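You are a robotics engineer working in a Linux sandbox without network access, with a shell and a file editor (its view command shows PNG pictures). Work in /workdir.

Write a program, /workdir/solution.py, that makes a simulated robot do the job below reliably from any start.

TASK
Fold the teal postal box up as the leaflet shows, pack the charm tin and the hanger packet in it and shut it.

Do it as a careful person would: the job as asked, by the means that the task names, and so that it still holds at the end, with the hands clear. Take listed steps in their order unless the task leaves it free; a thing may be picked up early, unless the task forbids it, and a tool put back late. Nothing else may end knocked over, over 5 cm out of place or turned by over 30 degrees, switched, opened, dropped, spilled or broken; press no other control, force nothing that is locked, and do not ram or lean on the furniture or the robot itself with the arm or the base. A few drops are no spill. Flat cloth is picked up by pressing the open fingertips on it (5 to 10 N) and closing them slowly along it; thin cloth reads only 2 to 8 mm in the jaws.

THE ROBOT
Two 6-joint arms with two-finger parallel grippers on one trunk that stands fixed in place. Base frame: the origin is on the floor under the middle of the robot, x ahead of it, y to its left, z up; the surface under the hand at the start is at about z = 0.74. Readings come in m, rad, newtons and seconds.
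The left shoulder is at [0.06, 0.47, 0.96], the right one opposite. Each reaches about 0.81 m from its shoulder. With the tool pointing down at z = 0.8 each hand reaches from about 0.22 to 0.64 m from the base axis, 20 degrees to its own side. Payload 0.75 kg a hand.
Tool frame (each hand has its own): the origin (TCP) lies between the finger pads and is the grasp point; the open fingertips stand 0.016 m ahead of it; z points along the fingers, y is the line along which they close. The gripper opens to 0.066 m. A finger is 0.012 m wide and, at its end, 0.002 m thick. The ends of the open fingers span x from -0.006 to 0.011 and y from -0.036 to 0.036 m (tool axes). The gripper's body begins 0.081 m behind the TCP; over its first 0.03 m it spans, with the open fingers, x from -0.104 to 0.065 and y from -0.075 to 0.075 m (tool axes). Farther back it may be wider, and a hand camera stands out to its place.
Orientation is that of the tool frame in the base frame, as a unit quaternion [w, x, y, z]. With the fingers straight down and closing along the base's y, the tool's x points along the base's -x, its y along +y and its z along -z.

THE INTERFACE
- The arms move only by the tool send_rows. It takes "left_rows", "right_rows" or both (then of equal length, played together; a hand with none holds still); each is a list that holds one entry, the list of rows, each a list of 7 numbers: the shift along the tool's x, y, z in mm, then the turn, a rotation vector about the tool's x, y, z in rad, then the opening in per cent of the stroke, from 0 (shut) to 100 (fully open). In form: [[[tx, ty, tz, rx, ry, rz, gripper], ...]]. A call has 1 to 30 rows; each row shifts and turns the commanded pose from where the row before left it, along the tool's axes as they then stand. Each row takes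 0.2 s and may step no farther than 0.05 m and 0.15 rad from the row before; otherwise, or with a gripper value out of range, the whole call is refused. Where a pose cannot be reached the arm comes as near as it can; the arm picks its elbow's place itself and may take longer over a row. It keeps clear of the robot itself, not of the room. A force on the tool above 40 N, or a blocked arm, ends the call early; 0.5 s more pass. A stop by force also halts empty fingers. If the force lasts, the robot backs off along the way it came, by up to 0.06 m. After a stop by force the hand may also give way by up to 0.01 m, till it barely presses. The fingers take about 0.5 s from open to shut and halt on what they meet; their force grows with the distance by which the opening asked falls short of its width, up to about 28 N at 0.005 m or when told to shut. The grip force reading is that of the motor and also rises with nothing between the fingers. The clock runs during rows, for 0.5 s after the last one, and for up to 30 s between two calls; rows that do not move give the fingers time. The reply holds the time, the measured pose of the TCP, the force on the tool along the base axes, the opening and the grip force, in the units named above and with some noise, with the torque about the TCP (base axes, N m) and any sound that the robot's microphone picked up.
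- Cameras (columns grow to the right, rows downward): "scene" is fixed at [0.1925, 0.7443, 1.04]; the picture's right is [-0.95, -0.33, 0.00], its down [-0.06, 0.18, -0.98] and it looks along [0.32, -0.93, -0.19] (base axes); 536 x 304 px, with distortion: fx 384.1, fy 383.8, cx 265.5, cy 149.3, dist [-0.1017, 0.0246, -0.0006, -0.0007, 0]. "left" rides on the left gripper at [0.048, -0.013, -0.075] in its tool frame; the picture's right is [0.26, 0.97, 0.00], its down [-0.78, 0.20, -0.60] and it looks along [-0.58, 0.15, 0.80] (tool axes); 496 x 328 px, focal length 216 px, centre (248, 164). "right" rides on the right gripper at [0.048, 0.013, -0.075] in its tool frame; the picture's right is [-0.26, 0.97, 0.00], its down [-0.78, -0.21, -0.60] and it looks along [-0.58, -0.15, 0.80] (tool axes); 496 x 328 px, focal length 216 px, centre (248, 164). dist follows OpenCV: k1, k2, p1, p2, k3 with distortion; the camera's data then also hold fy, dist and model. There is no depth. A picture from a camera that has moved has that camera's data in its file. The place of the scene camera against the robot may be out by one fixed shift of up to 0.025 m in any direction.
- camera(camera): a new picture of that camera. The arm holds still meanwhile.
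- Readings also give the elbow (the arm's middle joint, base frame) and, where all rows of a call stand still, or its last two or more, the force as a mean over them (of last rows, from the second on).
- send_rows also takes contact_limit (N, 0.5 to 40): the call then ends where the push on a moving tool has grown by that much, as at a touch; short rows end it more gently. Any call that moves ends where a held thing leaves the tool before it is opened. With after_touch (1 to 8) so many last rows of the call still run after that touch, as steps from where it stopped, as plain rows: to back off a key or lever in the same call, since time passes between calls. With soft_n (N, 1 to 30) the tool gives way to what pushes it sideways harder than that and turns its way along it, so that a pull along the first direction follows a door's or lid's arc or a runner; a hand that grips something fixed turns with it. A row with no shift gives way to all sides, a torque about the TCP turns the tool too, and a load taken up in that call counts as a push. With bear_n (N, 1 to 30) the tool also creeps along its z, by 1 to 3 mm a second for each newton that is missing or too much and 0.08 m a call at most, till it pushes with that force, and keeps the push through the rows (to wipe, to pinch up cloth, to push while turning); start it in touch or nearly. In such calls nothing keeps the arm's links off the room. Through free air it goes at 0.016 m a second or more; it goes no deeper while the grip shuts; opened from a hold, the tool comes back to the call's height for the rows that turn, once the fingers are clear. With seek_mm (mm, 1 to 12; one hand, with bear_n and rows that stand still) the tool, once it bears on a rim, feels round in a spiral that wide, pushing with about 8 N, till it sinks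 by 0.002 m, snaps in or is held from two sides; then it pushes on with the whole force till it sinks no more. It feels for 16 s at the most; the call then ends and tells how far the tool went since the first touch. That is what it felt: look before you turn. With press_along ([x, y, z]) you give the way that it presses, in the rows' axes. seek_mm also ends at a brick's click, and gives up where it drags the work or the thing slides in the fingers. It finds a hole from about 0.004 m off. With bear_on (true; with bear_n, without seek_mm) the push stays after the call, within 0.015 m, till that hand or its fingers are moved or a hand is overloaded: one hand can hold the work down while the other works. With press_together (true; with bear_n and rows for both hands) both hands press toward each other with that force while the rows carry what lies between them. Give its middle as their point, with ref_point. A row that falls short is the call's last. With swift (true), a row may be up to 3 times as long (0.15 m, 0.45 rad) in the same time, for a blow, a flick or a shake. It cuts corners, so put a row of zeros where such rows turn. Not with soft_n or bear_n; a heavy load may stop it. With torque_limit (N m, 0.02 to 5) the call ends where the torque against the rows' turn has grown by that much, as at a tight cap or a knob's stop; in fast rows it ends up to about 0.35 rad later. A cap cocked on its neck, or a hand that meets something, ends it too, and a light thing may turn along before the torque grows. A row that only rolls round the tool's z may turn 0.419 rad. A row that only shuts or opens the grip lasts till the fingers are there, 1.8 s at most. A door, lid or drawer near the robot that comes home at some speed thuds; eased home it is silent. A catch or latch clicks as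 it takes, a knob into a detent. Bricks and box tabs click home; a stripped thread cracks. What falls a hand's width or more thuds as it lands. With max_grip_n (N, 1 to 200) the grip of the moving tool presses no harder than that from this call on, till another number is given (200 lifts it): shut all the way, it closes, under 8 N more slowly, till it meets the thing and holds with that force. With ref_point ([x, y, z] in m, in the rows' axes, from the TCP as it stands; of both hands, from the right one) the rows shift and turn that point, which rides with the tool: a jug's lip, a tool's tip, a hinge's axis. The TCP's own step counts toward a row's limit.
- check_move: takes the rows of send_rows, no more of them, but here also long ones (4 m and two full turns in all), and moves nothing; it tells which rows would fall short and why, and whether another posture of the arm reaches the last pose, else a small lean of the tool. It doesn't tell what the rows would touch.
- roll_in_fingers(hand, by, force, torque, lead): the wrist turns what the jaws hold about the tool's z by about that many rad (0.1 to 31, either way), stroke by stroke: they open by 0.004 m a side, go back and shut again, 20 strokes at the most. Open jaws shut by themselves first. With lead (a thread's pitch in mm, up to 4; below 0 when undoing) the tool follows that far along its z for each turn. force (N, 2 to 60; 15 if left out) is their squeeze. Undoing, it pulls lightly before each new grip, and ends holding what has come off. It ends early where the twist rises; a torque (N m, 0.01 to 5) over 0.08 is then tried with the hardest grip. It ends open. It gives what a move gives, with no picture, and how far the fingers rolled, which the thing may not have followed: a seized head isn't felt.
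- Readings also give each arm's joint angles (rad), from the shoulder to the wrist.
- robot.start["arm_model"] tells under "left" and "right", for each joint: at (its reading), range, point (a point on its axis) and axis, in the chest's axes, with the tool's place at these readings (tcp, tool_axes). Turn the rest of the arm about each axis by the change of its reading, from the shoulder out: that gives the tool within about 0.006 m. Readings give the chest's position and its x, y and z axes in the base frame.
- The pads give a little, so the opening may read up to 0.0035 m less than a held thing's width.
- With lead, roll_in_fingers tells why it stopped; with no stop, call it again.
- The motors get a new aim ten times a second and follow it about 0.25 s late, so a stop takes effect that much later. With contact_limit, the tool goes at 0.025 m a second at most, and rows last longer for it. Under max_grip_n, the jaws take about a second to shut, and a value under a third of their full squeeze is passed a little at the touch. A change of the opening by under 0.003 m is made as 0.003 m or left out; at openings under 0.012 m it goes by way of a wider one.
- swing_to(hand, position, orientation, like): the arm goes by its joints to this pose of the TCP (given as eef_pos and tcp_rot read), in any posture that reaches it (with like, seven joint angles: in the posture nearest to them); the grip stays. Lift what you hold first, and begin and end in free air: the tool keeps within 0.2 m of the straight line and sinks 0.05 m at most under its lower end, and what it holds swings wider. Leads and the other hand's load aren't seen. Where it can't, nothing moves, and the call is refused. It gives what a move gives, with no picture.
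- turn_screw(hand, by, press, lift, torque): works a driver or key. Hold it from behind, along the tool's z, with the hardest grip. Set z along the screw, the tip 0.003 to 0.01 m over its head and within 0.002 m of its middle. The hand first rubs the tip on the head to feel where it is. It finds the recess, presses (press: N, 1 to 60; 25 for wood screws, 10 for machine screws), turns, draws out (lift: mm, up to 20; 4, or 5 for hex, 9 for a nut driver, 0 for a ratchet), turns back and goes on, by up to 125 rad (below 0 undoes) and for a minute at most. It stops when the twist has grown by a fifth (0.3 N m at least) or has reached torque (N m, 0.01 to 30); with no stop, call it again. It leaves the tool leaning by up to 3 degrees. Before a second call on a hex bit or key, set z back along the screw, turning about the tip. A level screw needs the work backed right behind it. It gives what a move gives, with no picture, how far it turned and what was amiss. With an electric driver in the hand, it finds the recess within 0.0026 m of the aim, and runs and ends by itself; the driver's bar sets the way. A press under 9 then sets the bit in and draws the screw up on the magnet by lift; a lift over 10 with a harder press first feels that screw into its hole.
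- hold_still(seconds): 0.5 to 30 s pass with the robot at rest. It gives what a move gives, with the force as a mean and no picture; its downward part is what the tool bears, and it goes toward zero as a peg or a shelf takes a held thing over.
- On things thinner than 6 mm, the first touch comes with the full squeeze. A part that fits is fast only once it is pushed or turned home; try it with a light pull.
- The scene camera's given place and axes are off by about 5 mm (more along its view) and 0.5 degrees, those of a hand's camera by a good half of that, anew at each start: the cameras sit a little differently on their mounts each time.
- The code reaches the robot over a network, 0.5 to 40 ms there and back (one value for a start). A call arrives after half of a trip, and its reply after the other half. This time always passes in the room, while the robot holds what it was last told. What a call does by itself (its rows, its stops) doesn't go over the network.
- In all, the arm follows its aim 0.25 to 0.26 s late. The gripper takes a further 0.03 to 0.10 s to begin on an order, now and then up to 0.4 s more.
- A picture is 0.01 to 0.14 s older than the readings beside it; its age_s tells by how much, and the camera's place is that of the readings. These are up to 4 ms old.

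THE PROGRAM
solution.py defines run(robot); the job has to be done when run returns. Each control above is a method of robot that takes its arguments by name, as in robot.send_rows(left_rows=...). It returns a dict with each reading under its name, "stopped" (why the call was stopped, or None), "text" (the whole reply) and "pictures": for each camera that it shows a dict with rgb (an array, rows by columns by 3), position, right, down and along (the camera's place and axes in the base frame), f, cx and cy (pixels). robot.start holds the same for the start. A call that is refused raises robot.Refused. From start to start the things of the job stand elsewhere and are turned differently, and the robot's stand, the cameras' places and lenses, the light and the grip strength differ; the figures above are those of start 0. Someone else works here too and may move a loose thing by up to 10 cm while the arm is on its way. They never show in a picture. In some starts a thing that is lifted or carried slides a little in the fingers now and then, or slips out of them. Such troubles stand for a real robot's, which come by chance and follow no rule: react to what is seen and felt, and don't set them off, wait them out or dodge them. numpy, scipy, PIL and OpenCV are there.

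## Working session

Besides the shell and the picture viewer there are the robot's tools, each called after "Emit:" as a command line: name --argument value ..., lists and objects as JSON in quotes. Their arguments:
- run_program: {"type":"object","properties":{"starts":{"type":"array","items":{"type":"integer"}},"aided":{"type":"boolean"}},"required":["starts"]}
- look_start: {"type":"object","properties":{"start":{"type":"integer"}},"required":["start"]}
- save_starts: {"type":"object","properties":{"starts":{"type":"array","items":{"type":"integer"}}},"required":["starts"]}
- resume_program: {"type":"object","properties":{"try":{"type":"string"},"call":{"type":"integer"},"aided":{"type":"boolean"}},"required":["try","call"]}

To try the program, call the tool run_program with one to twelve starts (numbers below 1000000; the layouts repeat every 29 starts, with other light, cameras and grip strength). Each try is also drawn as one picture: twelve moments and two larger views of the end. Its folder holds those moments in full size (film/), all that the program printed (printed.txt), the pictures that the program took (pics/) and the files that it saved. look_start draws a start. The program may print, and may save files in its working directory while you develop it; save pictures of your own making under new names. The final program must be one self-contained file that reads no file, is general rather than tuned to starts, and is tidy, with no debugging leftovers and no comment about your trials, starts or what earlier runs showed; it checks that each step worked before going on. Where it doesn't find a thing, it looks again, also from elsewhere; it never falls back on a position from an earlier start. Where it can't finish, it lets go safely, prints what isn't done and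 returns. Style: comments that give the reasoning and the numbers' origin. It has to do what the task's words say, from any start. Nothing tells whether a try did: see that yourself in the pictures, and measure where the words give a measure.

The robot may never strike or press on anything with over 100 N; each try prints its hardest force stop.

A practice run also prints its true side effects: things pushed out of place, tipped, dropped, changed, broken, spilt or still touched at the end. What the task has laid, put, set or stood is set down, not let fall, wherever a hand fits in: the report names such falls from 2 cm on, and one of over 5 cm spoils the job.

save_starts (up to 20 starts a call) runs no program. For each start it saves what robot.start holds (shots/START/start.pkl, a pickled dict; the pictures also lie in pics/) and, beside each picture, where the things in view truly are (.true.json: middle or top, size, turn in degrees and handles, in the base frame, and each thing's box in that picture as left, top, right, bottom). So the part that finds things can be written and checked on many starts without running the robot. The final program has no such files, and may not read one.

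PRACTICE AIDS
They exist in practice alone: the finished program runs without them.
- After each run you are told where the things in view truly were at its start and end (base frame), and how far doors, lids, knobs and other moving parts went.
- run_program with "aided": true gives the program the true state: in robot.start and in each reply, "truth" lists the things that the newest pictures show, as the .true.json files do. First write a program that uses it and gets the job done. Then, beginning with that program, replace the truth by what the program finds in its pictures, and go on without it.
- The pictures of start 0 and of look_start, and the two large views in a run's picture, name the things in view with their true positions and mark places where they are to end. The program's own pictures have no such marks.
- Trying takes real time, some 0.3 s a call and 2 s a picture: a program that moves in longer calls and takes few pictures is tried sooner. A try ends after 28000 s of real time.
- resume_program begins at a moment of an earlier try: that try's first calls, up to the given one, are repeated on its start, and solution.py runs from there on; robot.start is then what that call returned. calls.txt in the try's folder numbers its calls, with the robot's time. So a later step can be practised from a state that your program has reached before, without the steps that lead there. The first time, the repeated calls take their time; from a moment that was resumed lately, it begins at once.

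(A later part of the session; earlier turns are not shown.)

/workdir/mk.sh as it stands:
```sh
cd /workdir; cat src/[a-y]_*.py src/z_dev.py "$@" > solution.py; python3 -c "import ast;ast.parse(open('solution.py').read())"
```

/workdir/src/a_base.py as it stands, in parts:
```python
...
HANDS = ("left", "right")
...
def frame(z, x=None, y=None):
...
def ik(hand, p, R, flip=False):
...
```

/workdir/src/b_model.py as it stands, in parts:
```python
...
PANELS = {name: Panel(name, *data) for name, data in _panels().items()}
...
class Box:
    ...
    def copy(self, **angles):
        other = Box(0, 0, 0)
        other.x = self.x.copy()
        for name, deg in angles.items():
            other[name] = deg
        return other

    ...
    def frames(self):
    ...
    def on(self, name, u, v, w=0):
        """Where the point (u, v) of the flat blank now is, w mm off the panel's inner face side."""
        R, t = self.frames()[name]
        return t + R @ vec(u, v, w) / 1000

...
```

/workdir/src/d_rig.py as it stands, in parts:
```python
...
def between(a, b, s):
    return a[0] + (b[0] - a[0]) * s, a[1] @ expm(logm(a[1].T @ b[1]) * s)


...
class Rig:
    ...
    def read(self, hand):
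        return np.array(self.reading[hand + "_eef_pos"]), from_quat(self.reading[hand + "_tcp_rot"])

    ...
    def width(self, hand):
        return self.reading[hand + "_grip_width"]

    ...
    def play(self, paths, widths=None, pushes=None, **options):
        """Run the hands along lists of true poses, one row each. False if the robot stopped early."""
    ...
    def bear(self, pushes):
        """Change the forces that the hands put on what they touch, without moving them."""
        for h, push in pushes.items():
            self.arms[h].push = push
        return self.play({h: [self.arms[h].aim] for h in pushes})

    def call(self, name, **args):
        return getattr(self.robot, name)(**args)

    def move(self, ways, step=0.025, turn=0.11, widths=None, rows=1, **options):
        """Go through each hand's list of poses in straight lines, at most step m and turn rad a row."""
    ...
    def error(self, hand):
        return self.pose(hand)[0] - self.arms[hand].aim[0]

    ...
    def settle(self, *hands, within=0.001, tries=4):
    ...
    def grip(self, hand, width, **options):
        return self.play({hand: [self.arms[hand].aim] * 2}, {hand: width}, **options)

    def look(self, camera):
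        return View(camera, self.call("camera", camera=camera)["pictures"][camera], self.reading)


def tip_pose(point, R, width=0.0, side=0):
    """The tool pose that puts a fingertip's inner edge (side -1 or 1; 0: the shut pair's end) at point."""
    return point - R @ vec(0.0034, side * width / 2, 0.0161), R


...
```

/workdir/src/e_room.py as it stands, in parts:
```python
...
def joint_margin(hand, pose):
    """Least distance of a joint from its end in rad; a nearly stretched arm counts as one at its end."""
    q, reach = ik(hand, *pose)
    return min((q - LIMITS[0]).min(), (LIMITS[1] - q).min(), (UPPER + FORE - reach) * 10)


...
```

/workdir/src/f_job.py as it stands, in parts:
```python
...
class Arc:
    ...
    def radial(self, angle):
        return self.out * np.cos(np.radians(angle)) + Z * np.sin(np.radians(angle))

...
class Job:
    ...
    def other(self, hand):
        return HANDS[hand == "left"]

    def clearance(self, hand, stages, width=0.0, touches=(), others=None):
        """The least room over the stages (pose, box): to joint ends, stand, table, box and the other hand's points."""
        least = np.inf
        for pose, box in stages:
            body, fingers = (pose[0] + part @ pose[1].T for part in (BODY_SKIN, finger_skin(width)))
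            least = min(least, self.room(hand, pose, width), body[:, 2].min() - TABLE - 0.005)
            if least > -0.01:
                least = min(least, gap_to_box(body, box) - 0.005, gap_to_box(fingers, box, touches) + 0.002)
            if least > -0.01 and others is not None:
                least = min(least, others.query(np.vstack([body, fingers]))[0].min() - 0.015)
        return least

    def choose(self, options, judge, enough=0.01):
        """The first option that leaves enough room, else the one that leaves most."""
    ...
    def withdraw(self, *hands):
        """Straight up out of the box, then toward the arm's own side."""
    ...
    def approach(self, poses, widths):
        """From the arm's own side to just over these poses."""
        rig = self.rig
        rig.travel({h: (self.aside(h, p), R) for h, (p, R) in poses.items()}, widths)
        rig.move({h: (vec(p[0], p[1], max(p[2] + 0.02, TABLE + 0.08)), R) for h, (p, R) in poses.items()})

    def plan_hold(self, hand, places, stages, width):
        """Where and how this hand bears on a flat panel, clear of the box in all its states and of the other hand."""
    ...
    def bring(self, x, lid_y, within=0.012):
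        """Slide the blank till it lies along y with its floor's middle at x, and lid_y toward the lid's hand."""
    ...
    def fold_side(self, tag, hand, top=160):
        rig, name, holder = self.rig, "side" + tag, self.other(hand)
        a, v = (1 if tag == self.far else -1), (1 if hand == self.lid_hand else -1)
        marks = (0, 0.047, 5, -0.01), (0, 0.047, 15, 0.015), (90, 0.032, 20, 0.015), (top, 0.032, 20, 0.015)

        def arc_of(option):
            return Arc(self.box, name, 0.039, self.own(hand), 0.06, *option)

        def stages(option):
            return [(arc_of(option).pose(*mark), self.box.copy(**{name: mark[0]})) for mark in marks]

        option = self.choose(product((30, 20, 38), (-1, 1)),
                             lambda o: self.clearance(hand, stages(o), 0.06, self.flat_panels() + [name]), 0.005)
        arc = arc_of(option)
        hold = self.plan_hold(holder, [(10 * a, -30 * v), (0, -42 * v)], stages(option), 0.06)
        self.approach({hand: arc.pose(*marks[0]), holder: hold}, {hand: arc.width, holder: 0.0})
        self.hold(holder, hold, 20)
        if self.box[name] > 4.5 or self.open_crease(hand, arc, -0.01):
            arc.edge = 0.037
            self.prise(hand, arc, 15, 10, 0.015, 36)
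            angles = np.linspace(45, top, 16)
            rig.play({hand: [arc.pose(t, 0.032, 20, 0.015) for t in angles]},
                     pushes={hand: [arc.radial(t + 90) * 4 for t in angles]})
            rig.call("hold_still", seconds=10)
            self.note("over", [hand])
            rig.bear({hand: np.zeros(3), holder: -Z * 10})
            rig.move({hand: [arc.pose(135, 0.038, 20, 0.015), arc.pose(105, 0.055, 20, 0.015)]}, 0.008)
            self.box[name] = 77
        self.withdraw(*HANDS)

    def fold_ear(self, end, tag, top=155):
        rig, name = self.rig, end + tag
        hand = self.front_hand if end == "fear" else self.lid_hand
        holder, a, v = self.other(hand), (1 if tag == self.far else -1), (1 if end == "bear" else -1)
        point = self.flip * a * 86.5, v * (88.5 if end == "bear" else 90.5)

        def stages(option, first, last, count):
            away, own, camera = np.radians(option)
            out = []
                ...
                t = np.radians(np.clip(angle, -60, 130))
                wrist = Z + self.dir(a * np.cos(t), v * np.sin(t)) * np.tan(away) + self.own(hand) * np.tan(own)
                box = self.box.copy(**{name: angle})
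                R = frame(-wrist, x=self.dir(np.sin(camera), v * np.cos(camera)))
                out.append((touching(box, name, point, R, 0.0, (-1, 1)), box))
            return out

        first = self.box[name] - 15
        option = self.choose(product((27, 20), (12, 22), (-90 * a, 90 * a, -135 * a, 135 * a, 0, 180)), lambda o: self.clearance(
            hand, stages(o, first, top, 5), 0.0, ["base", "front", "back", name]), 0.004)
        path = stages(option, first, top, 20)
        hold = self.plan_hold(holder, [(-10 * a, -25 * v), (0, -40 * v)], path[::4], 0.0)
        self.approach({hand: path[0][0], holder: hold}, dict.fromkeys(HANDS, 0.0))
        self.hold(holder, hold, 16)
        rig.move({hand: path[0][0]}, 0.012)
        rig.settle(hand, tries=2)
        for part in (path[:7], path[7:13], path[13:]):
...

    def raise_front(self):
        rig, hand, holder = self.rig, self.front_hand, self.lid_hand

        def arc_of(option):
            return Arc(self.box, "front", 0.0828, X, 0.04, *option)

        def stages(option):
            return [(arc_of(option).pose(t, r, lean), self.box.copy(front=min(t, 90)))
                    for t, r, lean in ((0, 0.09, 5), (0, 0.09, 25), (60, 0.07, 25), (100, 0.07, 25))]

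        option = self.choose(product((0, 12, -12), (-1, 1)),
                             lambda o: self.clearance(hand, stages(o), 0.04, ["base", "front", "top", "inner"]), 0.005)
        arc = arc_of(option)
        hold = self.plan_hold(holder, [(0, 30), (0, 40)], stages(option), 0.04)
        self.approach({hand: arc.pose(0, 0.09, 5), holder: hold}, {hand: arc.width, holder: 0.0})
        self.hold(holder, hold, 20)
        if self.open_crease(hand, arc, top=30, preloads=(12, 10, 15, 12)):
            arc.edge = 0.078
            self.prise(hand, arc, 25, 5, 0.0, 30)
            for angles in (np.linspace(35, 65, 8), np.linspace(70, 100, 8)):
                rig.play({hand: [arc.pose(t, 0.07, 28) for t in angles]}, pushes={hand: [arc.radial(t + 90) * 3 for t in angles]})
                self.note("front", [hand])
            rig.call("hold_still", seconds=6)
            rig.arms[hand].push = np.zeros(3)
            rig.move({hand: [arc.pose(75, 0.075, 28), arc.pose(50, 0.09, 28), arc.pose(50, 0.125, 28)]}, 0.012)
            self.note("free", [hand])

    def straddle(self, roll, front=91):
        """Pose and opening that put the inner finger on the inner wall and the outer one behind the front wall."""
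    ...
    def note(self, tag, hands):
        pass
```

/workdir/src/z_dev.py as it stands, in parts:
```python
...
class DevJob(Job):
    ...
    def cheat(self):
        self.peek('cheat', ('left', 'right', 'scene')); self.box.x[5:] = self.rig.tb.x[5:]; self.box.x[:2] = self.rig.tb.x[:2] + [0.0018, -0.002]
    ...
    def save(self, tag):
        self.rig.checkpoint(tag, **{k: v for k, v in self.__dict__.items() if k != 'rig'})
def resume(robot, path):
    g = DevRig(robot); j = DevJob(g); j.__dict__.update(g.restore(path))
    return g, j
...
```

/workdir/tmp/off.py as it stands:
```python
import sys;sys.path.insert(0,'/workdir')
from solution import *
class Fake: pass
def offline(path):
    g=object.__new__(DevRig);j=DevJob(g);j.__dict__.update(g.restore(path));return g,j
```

```bash
cd /workdir; python3 - <<'E'
p='src/f_job.py';s=open(p).read()
s=s.replace('''        least = np.inf
        for pose, box in stages:
            body''','''        least = np.inf
        for (a, _), (b, _) in zip(stages, stages[1:]):
            poses = [between(a, b, s) for s in np.linspace(0, 1, 6)]
            jump = np.abs(np.diff([ik(hand, *pose)[0] for pose in poses], axis=0)).max()
            least = min(least, (1 - jump) / 10, *(joint_margin(hand, pose) / 10 for pose in poses))
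        for pose, box in stages:
            if least < -0.01:
                break
            body''')
s=s.replace("product((27, 20), (12, 22), (-90 * a","product((27, 20), (12, 0, 22, -10), (-90 * a")
s=s.replace('''            rig.call("hold_still", seconds=10)
''','''            for _ in range(3):
                short = -rig.error(hand) @ arc.radial(top + 80)
                self.note("short", [hand])
                if short < 0.002:
                    break
                rig.bear({hand: arc.radial(top + 80) * (np.linalg.norm(rig.arms[hand].push) + 3)})
            rig.call("hold_still", seconds=10)
''')
open(p,'w').write(s)
E
cat > tmp/e.py <<'E'
def run(robot):
    g,j=resume(robot,'031_start10/ck_s1.pkl')
    j.bring(0.345,0)
    j.fold_side(j.far,'right',158);j.cheat()
    j.save('sides')
    for end in ('fear','bear'):
        j.fold_ear(end,j.far,150);j.cheat()
    j.bring(0.41,0)
    j.save('far')
    for end in ('fear','bear'):
        j.fold_ear(end,j.near,150);j.cheat()
    j.save('ears')
E
sh mk.sh tmp/cal.py tmp/e.py
```

```text
(no output)
```

Emit:
resume_program --try "031_start10" --call 202 --aided true

```text
start 10: the program ran to its end; ended at 494 s after 162 calls; force stops 4, the hardest at 48 N; side effects: none; picture: runs/033_start10/film.png
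truly, at the start (base frame, m): teal postal box middle [0.332, -0.012, 0.741], turned -106.0 degrees; charm tin middle [0.35, 0.272, 0.748], turned -37.0 degrees; teal postal box inside top [0.333, -0.012, 0.743], turned -106.0 degrees; hanger packet middle [0.331, -0.245, 0.748], turned -1.0 degrees; teal postal box left side middle [0.358, 0.081, 0.741], turned to 0.0 degrees (shut 90.0, open 0.0); teal postal box left front ear middle [0.285, 0.101, 0.741], turned to -0.0 degrees (shut 90.0, open 0.0); teal postal box right back ear middle [0.376, -0.124, 0.741], turned to 0.0 degrees (shut 90.0, open 0.0); teal postal box left back ear middle [0.428, 0.061, 0.741], turned to 0.0 degrees (shut 90.0, open 0.0); teal postal box right lid wing middle [0.448, -0.133, 0.741], turned to 0.0 degrees (shut 90.0, open 0.0); teal postal box front wall middle [0.261, 0.008, 0.741], turned to -0.0 degrees (shut 90.0, open 0.0); teal postal box right side middle [0.306, -0.104, 0.741], turned to 0.0 degrees (shut 90.0, open 0.0); teal postal box wall top middle [0.239, 0.014, 0.741], turned to -0.0 degrees (shut 90.0, open 0.0); teal postal box inner wall middle [0.217, 0.02, 0.741], turned to 0.0 degrees (shut 90.0, open 0.0); teal postal box back wall middle [0.403, -0.032, 0.741], turned to -0.0 degrees (shut 90.0, open 0.0); teal postal box lid middle [0.469, -0.05, 0.741], turned to -0.0 degrees (shut 90.0, open 0.0); teal postal box left lid wing middle [0.494, 0.032, 0.741], turned to 0.0 degrees (shut 90.0, open 0.0)
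truly, at the end (base frame, m): teal postal box middle [0.484, -0.035, 0.742], turned 176.0 degrees; charm tin middle [0.35, 0.272, 0.748], turned -37.0 degrees; teal postal box inside top [0.484, -0.037, 0.743], turned 176.0 degrees; hanger packet middle [0.331, -0.245, 0.748], turned -1.0 degrees; teal postal box right lid wing middle [0.389, -0.172, 0.753], turned to 0.0 degrees (shut 90.0, open 0.0); teal postal box right back ear middle [0.387, -0.098, 0.758], turned to -35.5 degrees (shut 90.0, open 0.0); teal postal box lid middle [0.475, -0.176, 0.753], turned to 12.8 degrees (shut 90.0, open 0.0); teal postal box lid flap middle [0.47, -0.238, 0.768], turned to 0.9 degrees (shut 90.0, open 0.0); teal postal box back wall middle [0.479, -0.109, 0.742], turned to 0.3 degrees (shut 90.0, open 0.0); teal postal box right side middle [0.405, -0.03, 0.761], turned to 80.0 degrees (shut 90.0, open 0.0); teal postal box right front ear middle [0.416, 0.044, 0.762], turned to 14.7 degrees (shut 90.0, open 0.0); teal postal box inner wall middle [0.493, 0.084, 0.742], turned to 0.1 degrees (shut 90.0, open 0.0); teal postal box left back ear middle [0.537, -0.089, 0.763], turned to 92.5 degrees (shut 90.0, open 0.0); teal postal box wall top middle [0.491, 0.061, 0.742], turned to 0.9 degrees (shut 90.0, open 0.0); teal postal box front wall middle [0.49, 0.038, 0.742], turned to -0.0 degrees (shut 90.0, open 0.0); teal postal box left lid wing middle [0.56, -0.184, 0.754], turned to 0.7 degrees (shut 90.0, open 0.0)
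truly, parts that move: teal postal box left side turns from 90 (shut) to 0 (open) degrees: 0 at the start, 0 to 158.1 on the way, 84.7 at the end; teal postal box left front ear turns from 90 (shut) to 0 (open) degrees: -0 at the start, -71 to 155.8 on the way, 91.1 at the end; teal postal box right back ear turns from 90 (shut) to 0 (open) degrees: 0 at the start, -45.7 to 0 on the way, -35.5 at the end; teal postal box left back ear turns from 90 (shut) to 0 (open) degrees: 0 at the start, -67.7 to 158.6 on the way, 92.5 at the end; teal postal box right lid wing turns from 90 (shut) to 0 (open) degrees: 0 at the start, 0 to 0 on the way, 0 at the end; teal postal box front wall turns from 90 (shut) to 0 (open) degrees: -0 at the start, -6.1 to -0 on the way, -0 at the end; teal postal box right side turns from 90 (shut) to 0 (open) degrees: 0 at the start, 0 to 98 on the way, 80 at the end; teal postal box wall top turns from 90 (shut) to 0 (open) degrees: -0 at the start, -0 to 4.7 on the way, 0.9 at the end
8.6 16.5 31.9] e[9.2 1.6 5.2] F[ -8  -1 -12] sideL=142 fearL=-16 bearL=-16 
over   #254 L [27.9 16.4 31.2] e[8.4 1.5 4.4] F[ -9  -1 -14] sideL=158 fearL=-71 bearL=-68 
  cheat #260 sideL=94 fearL=-39 bearL=-37 
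CHECKPOINT sides call 260
  chose (20, 22, -90) 0.004
  chose ((-10, 25), 35, 0, -90) 0.016
ear    #271 F [ 67.  -86.3  10.7] e[-7.2  4.6 -0.6] F[ 0  0 -1] fearL=26 
ear    #273 F [ 34.9 -59.8  12.1] e[-3.7  5.5  3.1] F[ 1  2 -3] sideL=92 fearL=84 
ear    #275 F [ 53.9 -18.1  14.7] e[4.7 2.  5. ] F[ 0 -2 -1] sideL=86 fearL=154 
  cheat #281 (0.339 -0.001 179) fearL=92 
  chose (20, 22, -90) 0.005
  chose ((-10, -25), 35, 0, -90) 0.019
ear    #290 L [70.1 83.4  8.4] e[-5.4 -5.6 -3.2] F[-4  5  6] bearL=23 
ear    #292 L [40.4 58.5 14.9] e[-1.2 -6.   1. ] F[-4  4  5] bearL=82 
ear    #294 L [57.2 22.1 14.5] e[4.1 1.1 1.5] F[ 1 -1  0] sideL=85 bearL=156 
  cheat #300 (0.336 0.003 179) bearL=93 
  cheat #321 (0.408 0.004 -179) 
CHECKPOINT far call 321
  chose (27, -10, -90) 0.009
  chose ((0, 40), 35, 15, -90) 0.008
ear    #332 F [-69.9 -92.2  17.5] e[ 6.7 -1.4  6. ] F[ 3  4 -8] fearR=15 
ear    #334 F [-35.7 -71.8  17.1] e[ 3.8 -3.   9.1] F[  9  17 -21] (0.420 -0.005 177) front=-6 top=5 back=2 sideR=98 fearR=48 tilt2
  #335 ['stopped in row 3 (left hand): the force on the tool passed its limit at 41 N (the readings are from after the stop); the commanded pose is now the mea']
ear    #336 F [-26.7 -65.6  12.5] e[0. 0. 0.] F[0 0 0] (0.434 -0.017 174) front=-0 top=1 back=-0 sideR=93 fearR=42 
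  cheat #342 (0.437 -0.038 -179) fearR=18 
  chose (27, -10, -90) 0.011
  chose ((0, -40), 35, 15, 90) 0.008
  #352 ['stopped in row 1 (right hand): the force on the tool passed its limit at 45 N (the readings are from after the stop); the commanded pose is now the me']
ear    #354 L [-87.7  62.5  37. ] e[-10.9 -25.7  25.4] F[ 19  -4 -32] (0.444 -0.034 -178) sideR=81 bearR=-42 
  #355 ['stopped in row 5 (right hand): the force on the tool passed its limit at 46 N (the readings are from after the stop); the commanded pose is now the me']
ear    #356 L [-63.   50.6  37.8] e[0. 0. 0.] F[0 0 0] (0.468 -0.022 -177) lid=12 bearR=-46 
  #357 ['stopped in row 4 (right hand): the force on the tool passed its limit at 48 N (the readings are from after the stop); the commanded pose is now the me']
ear    #358 L [-55.8  40.2  36.9] e[0. 0. 0.] F[0 0 0] (0.478 -0.015 -180) back=2 lid=13 bearR=-42 
  cheat #364 (0.484 -0.035 176) back=0 fearR=15 bearR=-36 
CHECKPOINT ears call 364
```

```bash
cd /workdir
python3 - <<'E'
p='src/f_job.py';s=open(p).read()
a=s.index("    def fold_ear(");b=s.index("    def raise_front(")
s=s[:a]+'''    def fold_ear(self, end, tag, top=152):
        rig, name, side = self.rig, end + tag, "side" + tag
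        hand = self.front_hand if end == "fear" else self.lid_hand
        holder, a, v = self.other(hand), (1 if tag == self.far else -1), (1 if end == "bear" else -1)
        first = self.box[name]

        def stage(camera, angle, wall=None):
            wall = np.interp(angle, (first, 30), (self.box[side], 88)) if wall is None else wall
            box = self.box.copy(**{name: angle, side: wall})
            R = frame(-Z, x=camera * box.frames()[name][0] @ PANELS[name].outward)
            return tip_pose(box.on(name, self.flip * a * 96, v * 88), R), box

        camera = self.choose((1, -1), lambda c: self.clearance(
            hand, [stage(c, t) for t in np.linspace(first, top, 6)], 0.0, [name, side]), 0.02)
        path = [stage(camera, t) for t in np.linspace(first, top, int((top - first) / 7) + 2)]
        hold = self.plan_hold(holder, [(-10 * a, -25 * v), (0, -40 * v)], path[::4], 0.0)
        self.approach({hand: path[0][0], holder: hold}, {hand: 0.03, holder: 0.0})
        self.hold(holder, hold, 16)
        rig.move({hand: path[0][0]}, 0.012)
        rig.settle(hand, tries=2)
        rig.grip(hand, 0.0, max_grip_n=12)
        self.note("pinch %.1f" % (rig.width(hand) * 1e3), [hand])
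        n = len(path) // 3
        for part in (path[:n], path[n:2 * n], path[2 * n:]):
            rig.play({hand: [pose for pose, _ in part]}, pushes={hand: [box.frames()[name][0][:, 2] * 3 for _, box in part]})
            self.note("ear", [hand])
        rig.call("hold_still", seconds=6)
        rig.arms[hand].push = np.zeros(3)
        rig.play({hand: [stage(camera, t, 90)[0] for t in np.linspace(top, 90, 10)]})
        self.note("back", [hand])
        rig.grip(hand, 0.016)
        self.box[name] = self.box[side] = 90
        self.withdraw(*HANDS)

'''+s[b:]
open(p,'w').write(s)
E
cat > tmp/e.py <<'E'
def run(robot):
    g,j=resume(robot,'033_start10/ck_sides.pkl')
    j.bring(0.375,0)
    for end in ('fear','bear'):
        for tag in (j.far,j.near):
            j.fold_ear(end,tag);j.cheat()
    j.save('ears')
E
sh mk.sh tmp/cal.py tmp/e.py
```

```text
(no output)
```

Emit:
resume_program --try "033_start10" --call 260 --aided true

```text
start 10: the program ran to its end; ended at 534 s after 124 calls; force stops 0; side effects: postal box flap is still touched; postal box right front ear is still touched; picture: runs/034_start10/film.png
truly, at the start (base frame, m): teal postal box middle [0.332, -0.012, 0.741], turned -106.0 degrees; charm tin middle [0.35, 0.272, 0.748], turned -37.0 degrees; teal postal box inside top [0.333, -0.012, 0.743], turned -106.0 degrees; hanger packet middle [0.331, -0.245, 0.748], turned -1.0 degrees; teal postal box left side middle [0.358, 0.081, 0.741], turned to 0.0 degrees (shut 90.0, open 0.0); teal postal box left front ear middle [0.285, 0.101, 0.741], turned to -0.0 degrees (shut 90.0, open 0.0); teal postal box right back ear middle [0.376, -0.124, 0.741], turned to 0.0 degrees (shut 90.0, open 0.0); teal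 postal box left back ear middle [0.428, 0.061, 0.741], turned to 0.0 degrees (shut 90.0, open 0.0); teal postal box right lid wing middle [0.448, -0.133, 0.741], turned to 0.0 degrees (shut 90.0, open 0.0); teal postal box front wall middle [0.261, 0.008, 0.741], turned to -0.0 degrees (shut 90.0, open 0.0); teal postal box right side middle [0.306, -0.104, 0.741], turned to 0.0 degrees (shut 90.0, open 0.0); teal postal box wall top middle [0.239, 0.014, 0.741], turned to -0.0 degrees (shut 90.0, open 0.0); teal postal box inner wall middle [0.217, 0.02, 0.741], turned to 0.0 degrees (shut 90.0, open 0.0); teal postal box back wall middle [0.403, -0.032, 0.741], turned to -0.0 degrees (shut 90.0, open 0.0); teal postal box lid middle [0.469, -0.05, 0.741], turned to -0.0 degrees (shut 90.0, open 0.0); teal postal box left lid wing middle [0.494, 0.032, 0.741], turned to 0.0 degrees (shut 90.0, open 0.0)
truly, at the end (base frame, m): teal postal box middle [0.388, 0.045, 0.818], turned 122.0 degrees; charm tin middle [0.291, 0.316, 0.748], turned -112.0 degrees; hanger packet middle [0.323, -0.266, 0.748], turned -21.0 degrees; teal postal box right front ear middle [0.409, 0.152, 0.867], turned to -10.0 degrees (shut 90.0, open 0.0); teal postal box right side middle [0.35, 0.107, 0.872], turned to 46.7 degrees (shut 90.0, open 0.0); teal postal box wall top middle [0.469, 0.098, 0.815], turned to 0.6 degrees (shut 90.0, open 0.0); teal postal box front wall middle [0.449, 0.086, 0.815], turned to 4.7 degrees (shut 90.0, open 0.0); teal postal box inner wall middle [0.488, 0.11, 0.816], turned to 0.4 degrees (shut 90.0, open 0.0); teal postal box left back ear middle [0.369, -0.045, 0.811], turned to 46.1 degrees (shut 90.0, open 0.0); teal postal box left front ear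 middle [0.461, 0.026, 0.808], turned to 91.0 degrees (shut 90.0, open 0.0); teal postal box left lid wing middle [0.308, -0.086, 0.761], turned to 0.2 degrees (shut 90.0, open 0.0); teal postal box left side middle [0.431, -0.02, 0.8], turned to 88.6 degrees (shut 90.0, open 0.0); teal postal box right back ear middle [0.286, 0.082, 0.872], turned to -45.1 degrees (shut 90.0, open 0.0); teal postal box back wall middle [0.327, 0.003, 0.822], turned to -0.9 degrees (shut 90.0, open 0.0); teal postal box lid middle [0.269, -0.021, 0.802], turned to -32.2 degrees (shut 90.0, open 0.0); teal postal box right lid wing middle [0.226, 0.042, 0.841], turned to 0.4 degrees (shut 90.0, open 0.0)
truly, parts that move: teal postal box left side turns from 90 (shut) to 0 (open) degrees: 0 at the start, 0 to 158.1 on the way, 88.6 at the end; teal postal box left front ear turns from 90 (shut) to 0 (open) degrees: -0 at the start, -71 to 159.6 on the way, 91 at the end; teal postal box right back ear turns from 90 (shut) to 0 (open) degrees: 0 at the start, -48.9 to 0 on the way, -45.1 at the end; teal postal box left back ear turns from 90 (shut) to 0 (open) degrees: 0 at the start, -67.7 to 49 on the way, 46.1 at the end; teal postal box right lid wing turns from 90 (shut) to 0 (open) degrees: 0 at the start, 0 to 0.4 on the way, 0.4 at the end; teal postal box front wall turns from 90 (shut) to 0 (open) degrees: -0 at the start, -126.6 to 40.8 on the way, 4.7 at the end; teal postal box right side turns from 90 (shut) to 0 (open) degrees: 0 at the start, 0 to 107 on the way, 46.7 at the end; teal postal box wall top turns from 90 (shut) to 0 (open) degrees: -0 at the start, -0.3 to 4 on the way, 0.6 at the end
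57.  -17.6  17.8] e[-23.6  35.1  -3.1] F[-12 -38  27] (0.393 -0.040 168) fearR=-132 
  #327 ['stopped in row 4 (left hand): the held thing left the tool; the commanded pose is now the measured one']
  cheat #330 (0.419 0.023 -161) front=2 back=-2 lid=10 flap=1 sideR=102 fearR=-127 bearR=-47 tilt5
  chose 1 -0.050
  chose ((0, -40), 45, -15, 45) 0.005
  #332 ['stopped in row 6 (left hand): the arm was blocked; the commanded pose is now the measured one']
  #338 ['right hand out of reach, approached as far as the arm can: row 4 (row 4: joint 2 at its end (1 is at the shoulder); short by 0.011 m and 0.0 rad)']
pinch 5.4#341 L [ 50.5 100.4  29.4] e[-0.9  0.9 -3.2] F[-1  0  2] (0.462 -0.021 146) front=23 lid=-2 sideR=56 fearR=-138 bearR=-46 sideL=83 fearL=92 bearL=-15 wingL=-2 tilt23
  #342 ['right hand out of reach, approached as far as the arm can: row 1 (row 1: joint 2 at its end (1 is at the shoulder); short by 0.01 m and 0.017 rad)']
ear    #344 L [ 50.4 100.6  27.5] e[-0.  -0.2  0. ] F[0 0 0] tilt22
ear    #346 L [46.9 96.5 26.9] e[ 4.8 36.3  4.8] F[ 25 -22 -16] (0.458 -0.022 144) tilt21
  #347 ['right hand out of reach, approached as far as the arm can: row 7 (row 7: joint 2 at its end (1 is at the shoulder); short by 0.003 m and 0.157 rad)']
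ear    #349 L [33.5 70.  25.9] e[-1.6 -1.9 -0.1] F[1 0 0] sideR=54 tilt22
  #351 ['right hand out of reach, approached as far as the arm can: row 5 (row 5: joint 2 at its end (1 is at the shoulder); short by 0.004 m and 0.052 rad)']
back   #353 L [34.7 70.5 24.1] e[-0.2  0.2 -0. ] F[1 0 0] tilt21
  cheat #358 (0.461 0.072 135) front=19 back=-4 lid=-5 flap=-1 sideR=20 fearR=-140 tilt46
  chose 1 -0.059
  chose ((0, -40), 45, -15, 180) -0.004
  #365 ['right hand out of reach, approached as far as the arm can: row 3 (row 3: joint 2 at its end (1 is at the shoulder); short by 0.011 m and 0.0 rad)']
pinch 0.0#370 L [-91.6 104.5  23.7] e[ 2.   2.  -3.1] F[-1 -2  1] (0.432 -0.013 106) front=5 back=5 lid=-9 flap=0 sideR=75 fearR=-24 bearR=-49 sideL=89 bearL=46 wingL=0 tilt1
ear    #372 L [-55.6  87.   20.6] e[15.9  0.7 -2.2] F[-2 -8 -1] (0.427 -0.010 102) sideR=72 fearR=-28 bearR=-46 tilt2
ear    #374 L [-28.1  78.   14. ] e[11.8 23.5 -8.2] F[-13 -53 -19] tilt2
ear    #376 L [-52.4  80.3  11.7] e[ 7.5 62.7 -9.8] F[ -37 -135  -60] tilt1
back   #379 L [-31.6  76.5  21.4] e[ 7.6 26.   0.5] F[-15 -65 -30] fearR=-29 bearR=-45 tilt1
  cheat #384 (0.388 0.045 122) back=-1 lid=-32 sideR=47 fearR=-10 tilt28
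CHECKPOINT ears call 384
```

```bash
cd /workdir; head -24 runs/034_start10/printed.txt | cut -c1-220
```

```text
  cheat #280 (0.372 0.000 180) 
  chose 1 0.011
  chose ((0, 40), 45, 0, 0) 0.001
pinch 2.2#291 F [ 99.1 -79.6  23. ] e[0.3 0.1 0.8] F[ 0  0 -1] sideL=93 tilt1
ear    #293 F [ 65.3 -86.5  20.5] e[-1.4 -0.  -0.4] F[-2  2  0] sideL=90 fearL=17 
ear    #295 F [ 40.1 -57.5  20.8] e[-0.7  1.3 -1.3] F[-2  1  3] fearL=78 
ear    #297 F [ 60.6 -15.5  21. ] e[ 0.6  2.2 -0.4] F[-1 -3  3] sideL=89 fearL=152 
back   #300 F [ 39.1 -50.1  20.5] e[-0.3  0.5 -0.3] F[-1 -1  1] sideL=90 fearL=89 
  cheat #305 (0.370 -0.003 -180) 
  chose -1 -0.513
  chose ((0, 40), 45, 0, 180) -0.005
pinch 2.4#316 F [-99.4 -74.5  24.8] e[1.2 2.6 1.5] F[-1 -2  0] lid=5 sideR=94 
ear    #318 F [-69.  -84.2  22.3] e[-5.8  2.8  1.4] F[ 4  1 -2] (0.385 -0.011 170) sideR=91 
ear    #320 F [-30.7 -61.8  20.2] e[ 3.9 -9.4 -1.9] F[-3  4  3] (0.407 -0.036 158) lid=7 sideR=96 fearR=-65 
ear    #322 F [-35.8 -29.4  19. ] e[ 19.7 -16.4  -2.4] F[-12  -1   7] (0.407 -0.054 161) lid=8 sideR=99 fearR=-86 
back   #325 F [-57.  -17.6  17.8] e[-23.6  35.1  -3.1] F[-12 -38  27] (0.393 -0.040 168) fearR=-132 
  #327 ['stopped in row 4 (left hand): the held thing left the tool; the commanded pose is now the measured one']
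  cheat #330 (0.419 0.023 -161) front=2 back=-2 lid=10 flap=1 sideR=102 fearR=-127 bearR=-47 tilt5
  chose 1 -0.050
  chose ((0, -40), 45, -15, 45) 0.005
  #332 ['stopped in row 6 (left hand): the arm was blocked; the commanded pose is now the measured one']
  #338 ['right hand out of reach, approached as far as the arm can: row 4 (row 4: joint 2 at its end (1 is at the shoulder); short by 0.011 m and 0.0 rad)']
pinch 5.4#341 L [ 50.5 100.4  29.4] e[-0.9  0.9 -3.2] F[-1  0  2] (0.462 -0.021 146) front=23 lid=-2 sideR=56 fearR=-138 bearR=-46 sideL=83 fearL=92 bearL=-15 wingL=-2 tilt23
  #342 ['right hand out of reach, approached as far as the arm can: row 1 (row 1: joint 2 at its end (1 is at the shoulder); short by 0.01 m and 0.017 rad)']
```

```bash
cd /workdir
python3 - <<'E'
p='src/f_job.py';s=open(p).read()
s=s.replace('''            R = frame(-Z, x=camera * box.frames()[name][0] @ PANELS[name].outward)
''','''            R = frame(-Z, x=camera * box.copy(**{name: max(angle, 0)}).frames()[name][0] @ PANELS[name].outward)
''')
s=s.replace('''        path = [stage(camera, t) for t in np.linspace(first, top, int((top - first) / 7) + 2)]
        hold = self.plan_hold(holder, [(-10 * a, -25 * v), (0, -40 * v)], path[::4], 0.0)
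        self.approach({hand: path[0][0], holder: hold}, {hand: 0.03, holder: 0.0})
        self.hold(holder, hold, 16)
        rig.move({hand: path[0][0]}, 0.012)
        rig.settle(hand, tries=2)
''','''        start = stage(camera, first)
        path = [stage(camera, t) for t in np.linspace(max(first, 0), top, 21)]
        hold = self.plan_hold(holder, [(0, -72 * v), (0, -40 * v)], [start] + path[::4], 0.0)
        self.approach({hand: start[0], holder: hold}, {hand: 0.04, holder: 0.0})
        self.hold(holder, hold, 16)
        rig.move({hand: start[0]}, 0.012)
        rig.settle(hand, tries=2)
        if first < 0:
            rig.play({hand: [stage(camera, t)[0] for t in np.linspace(first, 0, 8)]}, {hand: np.linspace(0.03, 0.012, 8)})
''')
open(p,'w').write(s)
E
cat > tmp/t.py <<'E'
from off import *
g,j=offline('033_start10/ck_sides.pkl')
for x in (0.36,0.375,0.39):
  j.box.x[0]=x;j.box.x[5]=np.pi
  for end in ('fear','bear'):
    for tag in 'LR':
        name,side=end+tag,'side'+tag;hand=j.front_hand if end=='fear' else j.lid_hand;a=1 if tag==j.far else -1;v=1 if end=='bear' else -1
        def stage(camera, angle):
            box = j.box.copy(**{name: angle, side: 90})
            R = frame(-Z, x=camera * box.copy(**{name: max(angle, 0)}).frames()[name][0] @ PANELS[name].outward)
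            return tip_pose(box.on(name, j.flip * a * 96, v * 88), R), box
        print(x,name,[round(1e3*j.clearance(hand,[stage(c,t) for t in np.linspace(-45,152,6)],0.0,[name,side])) for c in (1,-1)])
E
cat > tmp/e.py <<'E'
def run(robot):
    g,j=resume(robot,'033_start10/ck_sides.pkl')
    j.bring(0.365,0)
    for end in ('fear','bear'):
        for tag in (j.far,j.near):
            j.fold_ear(end,tag);j.cheat()
            assert abs(j.box[end+tag]-90)<15
    j.save('ears')
    j.raise_front();j.cheat();j.save('front')
E
sh mk.sh tmp/cal.py tmp/e.py; cd tmp; python3 t.py
```

```text
0.36 fearL [17, -514]
0.36 fearR [-515, -3]
0.36 bearL [18, -514]
0.36 bearR [-515, -8]
0.375 fearL [11, -514]
0.375 fearR [-515, 11]
0.375 bearL [12, -514]
0.375 bearR [-515, 6]
0.39 fearL [4, -514]
0.39 fearR [-515, 20]
0.39 bearL [5, -514]
0.39 bearR [-515, 20]
```

```bash
cd /workdir; sed -i 's/j.bring(0.365,0)/j.bring(0.382,0)/' tmp/e.py; sh mk.sh tmp/cal.py tmp/e.py
```

```text
(no output)
```

Emit:
resume_program --try "033_start10" --call 260 --aided true

```text
start 10: the program ran to its end; ended at 578 s after 169 calls; force stops 0; side effects: postal box is still touched; picture: runs/035_start10/film.png
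truly, at the start (base frame, m): teal postal box middle [0.332, -0.012, 0.741], turned -106.0 degrees; charm tin middle [0.35, 0.272, 0.748], turned -37.0 degrees; teal postal box inside top [0.333, -0.012, 0.743], turned -106.0 degrees; hanger packet middle [0.331, -0.245, 0.748], turned -1.0 degrees; teal postal box left side middle [0.358, 0.081, 0.741], turned to 0.0 degrees (shut 90.0, open 0.0); teal postal box left front ear middle [0.285, 0.101, 0.741], turned to -0.0 degrees (shut 90.0, open 0.0); teal postal box right back ear middle [0.376, -0.124, 0.741], turned to 0.0 degrees (shut 90.0, open 0.0); teal postal box left back ear middle [0.428, 0.061, 0.741], turned to 0.0 degrees (shut 90.0, open 0.0); teal postal box right lid wing middle [0.448, -0.133, 0.741], turned to 0.0 degrees (shut 90.0, open 0.0); teal postal box front wall middle [0.261, 0.008, 0.741], turned to -0.0 degrees (shut 90.0, open 0.0); teal postal box right side middle [0.306, -0.104, 0.741], turned to 0.0 degrees (shut 90.0, open 0.0); teal postal box wall top middle [0.239, 0.014, 0.741], turned to -0.0 degrees (shut 90.0, open 0.0); teal postal box inner wall middle [0.217, 0.02, 0.741], turned to 0.0 degrees (shut 90.0, open 0.0); teal postal box back wall middle [0.403, -0.032, 0.741], turned to -0.0 degrees (shut 90.0, open 0.0); teal postal box lid middle [0.469, -0.05, 0.741], turned to -0.0 degrees (shut 90.0, open 0.0); teal postal box left lid wing middle [0.494, 0.032, 0.741], turned to 0.0 degrees (shut 90.0, open 0.0)
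truly, at the end (base frame, m): teal postal box middle [0.369, 0.001, 0.741], turned 179.0 degrees; charm tin middle [0.35, 0.272, 0.748], turned -37.0 degrees; teal postal box inside top [0.369, -0.001, 0.743], turned 179.0 degrees; hanger packet middle [0.331, -0.245, 0.748], turned -1.0 degrees; teal postal box back wall middle [0.369, -0.073, 0.741], turned to 0.0 degrees (shut 90.0, open 0.0); teal postal box left back ear middle [0.424, -0.051, 0.761], turned to 88.4 degrees (shut 90.0, open 0.0); teal postal box right back ear middle [0.315, -0.05, 0.76], turned to 87.6 degrees (shut 90.0, open 0.0); teal postal box inner wall middle [0.37, 0.092, 0.795], turned to 1.4 degrees (shut 90.0, open 0.0); teal postal box left side middle [0.446, 0.0, 0.761], turned to 88.8 degrees (shut 90.0, open 0.0); teal postal box right side middle [0.294, 0.002, 0.761], turned to 92.3 degrees (shut 90.0, open 0.0); teal postal box wall top middle [0.37, 0.081, 0.775], turned to 10.7 degrees (shut 90.0, open 0.0); teal postal box left front ear middle [0.423, 0.052, 0.761], turned to 88.9 degrees (shut 90.0, open 0.0); teal postal box lid middle [0.368, -0.14, 0.751], turned to 11.4 degrees (shut 90.0, open 0.0); teal postal box front wall middle [0.37, 0.067, 0.757], turned to 51.0 degrees (shut 90.0, open 0.0); teal postal box right front ear middle [0.318, 0.052, 0.76], turned to 89.6 degrees (shut 90.0, open 0.0); teal postal box left lid wing middle [0.454, -0.143, 0.752], turned to 0.0 degrees (shut 90.0, open 0.0)
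truly, parts that move: teal postal box left side turns from 90 (shut) to 0 (open) degrees: 0 at the start, 0 to 93.8 on the way, 88.8 at the end; teal postal box left front ear turns from 90 (shut) to 0 (open) degrees: -0 at the start, -38.8 to 151.2 on the way, 88.9 at the end; teal postal box right back ear turns from 90 (shut) to 0 (open) degrees: 0 at the start, -44.7 to 153.1 on the way, 87.6 at the end; teal postal box left back ear turns from 90 (shut) to 0 (open) degrees: 0 at the start, -37.3 to 150.5 on the way, 88.4 at the end; teal postal box right lid wing turns from 90 (shut) to 0 (open) degrees: 0 at the start, 0 to 0 on the way, 0 at the end; teal postal box front wall turns from 90 (shut) to 0 (open) degrees: -0 at the start, -0 to 90.7 on the way, 51 at the end; teal postal box right side turns from 90 (shut) to 0 (open) degrees: 0 at the start, 0 to 95.5 on the way, 92.3 at the end; teal postal box wall top turns from 90 (shut) to 0 (open) degrees: -0 at the start, -0 to 25.5 on the way, 10.7 at the end
1 F [ 35.6 -48.7  19.2] e[-3.7  1.9 -1.6] F[ 1 -1  1] (0.379 0.001 180) back=-0 sideL=90 fearL=90 
  cheat #306 (0.379 -0.001 180) fearL=89 
  chose -1 0.019
  chose ((0, 72), 35, 15, 180) -0.002
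pinch 2.2#318 F [-75.9 -86.6  20.3] e[ 0.2  1.4 -0.6] F[-1 -2  3] sideR=90 fearR=0 
ear    #320 F [-49.9 -75.2  21.8] e[0.5 1.5 0.1] F[1 0 2] fearR=47 tilt1
ear    #322 F [-41.  -45.   20.7] e[-0.6 -0.1 -1.5] F[-1  2  2] fearR=100 
ear    #324 F [-59.4 -19.4  20.2] e[ 0.5 -1.6 -1.4] F[-3  2  1] fearR=152 
back   #327 F [-41.1 -49.4  21.5] e[-2.   1.4  0.6] F[ 1  0 -1] fearR=91 tilt1
  cheat #332 (0.377 -0.004 180) 
  chose 1 0.013
  chose ((0, -72), 35, 0, 90) 0.013
pinch 2.2#345 L [76.8 90.7 13.2] e[ 0.1  2.6 -7.8] F[-4  3  9] bearL=-1 
ear    #347 L [48.2 77.6 13.5] e[-1.9  0.8 -8.4] F[-6  2 10] bearL=46 
ear    #349 L [38.5 42.5 20.5] e[-1.7 -2.4 -1.7] F[-1  0  3] front=4 sideL=88 bearL=99 tilt4
ear    #351 L [58.6 14.9 18.5] e[-1.1 -2.9 -3. ] F[-1  4  5] sideL=85 bearL=150 tilt3
back   #354 L [37.  49.8 14. ] e[-2.1 -1.  -6.9] F[-4  5  9] front=-0 sideL=89 bearL=90 
  cheat #359 (0.375 0.000 -180) bearL=88 
  chose -1 0.008
  chose ((0, -72), 45, 0, 180) 0.004
pinch 2.2#371 L [-76.8  87.8  21.3] e[ 0.1 -0.3  0.4] F[0 0 0] (0.374 0.002 -179) bearR=1 
ear    #373 L [-47.7  76.   22.4] e[ 2.6 -0.7  0.5] F[0 0 2] bearR=45 
ear    #375 L [-37.7  42.7  23.4] e[ 2.6 -2.   1.2] F[-3  1  2] bearR=97 tilt1
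ear    #377 L [-62.7  11.7  22.2] e[-2.8 -5.8  0.7] F[-4  5  3] (0.371 0.001 179) sideR=88 bearR=153 
back   #380 L [-41.   48.2  19.9] e[-1.7 -2.6 -1. ] F[-1  3  3] sideR=92 bearR=90 
  cheat #385 (0.369 0.003 180) bearR=88 
CHECKPOINT ears call 385
  chose (0, -1) 0.031
  chose ((0, 30), 35, 0, -90) 0.010
loaded #397 F [   0.8 -115.3    3.9] e[1.  1.3 0.2] F[-2 10 -4] 
lifted #399 F [-13.4 -84.5  53. ] e[-14.2  21.    5.4] F[ 1  1 -2] top=6 inner=-2 
loaded #407 F [  -0.5 -114.3    4.2] e[-0.2  2.2  0.5] F[-1  8 -5] (0.370 0.001 179) 
lifted #409 F [ -1.1 -95.5  52.7] e[-0.8 10.1  5.3] F[-3  3 -2] front=20 top=26 inner=11 
loaded #417 F [  -6.1 -105.4   11.3] e[-5.9  8.5  0.1] F[-1 -2 -1] front=7 top=10 inner=1 
lifted #419 F [ -8.  -95.9  57.3] e[-2.2  8.3  4.9] F[ 0  1 -1] front=26 top=19 inner=6 
front  #421 F [  1.7 -65.1  78.4] e[1.6 0.7 2.6] F[ 0  3 -1] front=54 
front  #423 F [  0.7 -23.1  82.9] e[0.7 1.1 1.7] F[-1  2 -1] front=90 
free   #426 F [   2.  -114.9  112. ] e[1.9 1.7 3.9] F[ 0  0 -3] front=51 top=11 inner=1 
  cheat #429 
CHECKPOINT front call 429
```

```bash
cd /workdir
cat > tmp/e.py <<'E'
def run(robot):
    g,j=resume(robot,'035_start10/ck_front.pkl')
    h=j.front_hand;b=j.box;r0=b['top']+b['inner']
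    st=[j.straddle(r0,b['front']-15),j.straddle(r0,b['front']+15),j.straddle(max(r0,40),88)]+[j.straddle(r,90) for r in (60,75,90,105,120,135,150,165,180)]
    p=st[0][0];g.move({h:[(p[0]+Z*0.06,p[1]),p]},widths={h:st[0][1]})
    for p,w,bx in st[1:]:
        g.arms[h].push=bx.frames()['inner'][0][:,2]*3*(w>0.035)
        if not g.move({h:p},0.004,widths={h:w}): break
        j.note('r%.0f %.0f/%.0f'%(bx['top']*2,w*1e3,g.width(h)*1e3),[h]);g.look('scene')
        if np.linalg.norm(g.error(h))>0.015: break
    j.save('r')
    g.grip(h,0.0,max_grip_n=200);j.note('shut',[h]);print(g.width(h))
    g.grip(h,0.03);j.note('open',[h])
    j.withdraw(*HANDS);j.cheat();j.save('rolled')
E
sh mk.sh tmp/cal.py tmp/e.py
```

```text
(no output)
```

Emit:
resume_program --try "035_start10" --call 429 --aided true

```text
start 10: the program ran to its end; ended at 598 s after 36 calls; force stops 0; side effects: none; picture: runs/036_start10/film.png
truly, at the start (base frame, m): teal postal box middle [0.332, -0.012, 0.741], turned -106.0 degrees; charm tin middle [0.35, 0.272, 0.748], turned -37.0 degrees; teal postal box inside top [0.333, -0.012, 0.743], turned -106.0 degrees; hanger packet middle [0.331, -0.245, 0.748], turned -1.0 degrees; teal postal box left side middle [0.358, 0.081, 0.741], turned to 0.0 degrees (shut 90.0, open 0.0); teal postal box left front ear middle [0.285, 0.101, 0.741], turned to -0.0 degrees (shut 90.0, open 0.0); teal postal box right back ear middle [0.376, -0.124, 0.741], turned to 0.0 degrees (shut 90.0, open 0.0); teal postal box left back ear middle [0.428, 0.061, 0.741], turned to 0.0 degrees (shut 90.0, open 0.0); teal postal box right lid wing middle [0.448, -0.133, 0.741], turned to 0.0 degrees (shut 90.0, open 0.0); teal postal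 box front wall middle [0.261, 0.008, 0.741], turned to -0.0 degrees (shut 90.0, open 0.0); teal postal box right side middle [0.306, -0.104, 0.741], turned to 0.0 degrees (shut 90.0, open 0.0); teal postal box wall top middle [0.239, 0.014, 0.741], turned to -0.0 degrees (shut 90.0, open 0.0); teal postal box inner wall middle [0.217, 0.02, 0.741], turned to 0.0 degrees (shut 90.0, open 0.0); teal postal box back wall middle [0.403, -0.032, 0.741], turned to -0.0 degrees (shut 90.0, open 0.0); teal postal box lid middle [0.469, -0.05, 0.741], turned to -0.0 degrees (shut 90.0, open 0.0); teal postal box left lid wing middle [0.494, 0.032, 0.741], turned to 0.0 degrees (shut 90.0, open 0.0)
truly, at the end (base frame, m): teal postal box middle [0.363, -0.023, 0.742], turned 180.0 degrees; charm tin middle [0.35, 0.272, 0.748], turned -37.0 degrees; teal postal box inside top [0.363, -0.025, 0.743], turned 180.0 degrees; hanger packet middle [0.331, -0.245, 0.748], turned -1.0 degrees; teal postal box lid middle [0.363, -0.165, 0.751], turned to 11.3 degrees (shut 90.0, open 0.0); teal postal box lid flap middle [0.363, -0.227, 0.764], turned to 0.9 degrees (shut 90.0, open 0.0); teal postal box left lid wing middle [0.449, -0.167, 0.752], turned to 0.0 degrees (shut 90.0, open 0.0); teal postal box back wall middle [0.363, -0.097, 0.742], turned to -0.0 degrees (shut 90.0, open 0.0); teal postal box left back ear middle [0.417, -0.075, 0.761], turned to 88.3 degrees (shut 90.0, open 0.0); teal postal box wall top middle [0.364, 0.053, 0.776], turned to 55.0 degrees (shut 90.0, open 0.0); teal postal box inner wall middle [0.364, 0.039, 0.793], turned to 26.9 degrees (shut 90.0, open 0.0); teal postal box right back ear middle [0.31, -0.075, 0.76], turned to 87.6 degrees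 (shut 90.0, open 0.0); teal postal box right lid wing middle [0.277, -0.167, 0.752], turned to 0.0 degrees (shut 90.0, open 0.0); teal postal box front wall middle [0.364, 0.043, 0.757], turned to 52.4 degrees (shut 90.0, open 0.0); teal postal box left front ear middle [0.416, 0.028, 0.761], turned to 88.8 degrees (shut 90.0, open 0.0); teal postal box left side middle [0.44, -0.024, 0.761], turned to 90.8 degrees (shut 90.0, open 0.0)
truly, parts that move: teal postal box left side turns from 90 (shut) to 0 (open) degrees: 0 at the start, 0 to 93.8 on the way, 90.8 at the end; teal postal box left front ear turns from 90 (shut) to 0 (open) degrees: -0 at the start, -38.8 to 151.2 on the way, 88.8 at the end; teal postal box right back ear turns from 90 (shut) to 0 (open) degrees: 0 at the start, -44.7 to 153.1 on the way, 87.6 at the end; teal postal box left back ear turns from 90 (shut) to 0 (open) degrees: 0 at the start, -37.3 to 150.5 on the way, 88.3 at the end; teal postal box right lid wing turns from 90 (shut) to 0 (open) degrees: 0 at the start, 0 to 0 on the way, 0 at the end; teal postal box front wall turns from 90 (shut) to 0 (open) degrees: -0 at the start, -0 to 90.9 on the way, 52.4 at the end; teal postal box right side turns from 90 (shut) to 0 (open) degrees: 0 at the start, 0 to 95.5 on the way, 92 at the end; teal postal box wall top turns from 90 (shut) to 0 (open) degrees: -0 at the start, -0 to 98.9 on the way, 55 at the end
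r12 40/40#432 F [  0.8 -95.6  65.6] e[0.7 5.3 5.2] F[ 0  1 -3] front=69 
r40 40/39#435 F [  0.5 -60.   57.6] e[ 0.6 -2.9 -3.7] F[-1  2  2] front=91 top=24 inner=8 
r60 40/40#438 F [  1.  -51.   50.3] e[ 1.1 -4.6 -2.4] F[ 1  5 -3] top=46 inner=11 
r75 40/40#441 F [  1.2 -46.7  42.8] e[ 1.2 -4.1 -2.7] F[ 0  3 -2] top=64 
r90 40/40#444 F [  1.8 -43.8  35.4] e[ 1.8 -3.2 -2.5] F[-1  0 -1] top=80 
r105 35/35#447 F [  2.5 -41.4  31.7] e[ 2.4 -2.5 -1.4] F[-1 -1 -1] top=94 inner=10 
r120 32/32#450 F [  2.8 -39.7  30.1] e[2.8 0.2 2.2] F[-1  0 -1] top=98 inner=11 sideL=90 
r135 28/29#453 F [  4.1 -41.   29.2] e[4.1 0.4 5.9] F[ 0  2 -6] inner=20 
r150 23/24#456 F [ 13.6 -46.3  34.9] e[13.5 -2.5 15.6] F[  1   5 -15] (0.372 -0.001 179) front=89 inner=24 
CHECKPOINT r call 457
shut   #459 F [ 13.7 -47.7  34.7] e[13.6 -3.7 15.4] F[  1   6 -16] inner=57 
0.0116
open   #461 F [ 15.  -47.4  34.6] e[14.7 -3.4 15.4] F[  0   5 -15] front=84 top=88 inner=37 
  cheat #465 (0.363 -0.023 180) front=52 top=55 inner=27 
CHECKPOINT rolled call 465
```

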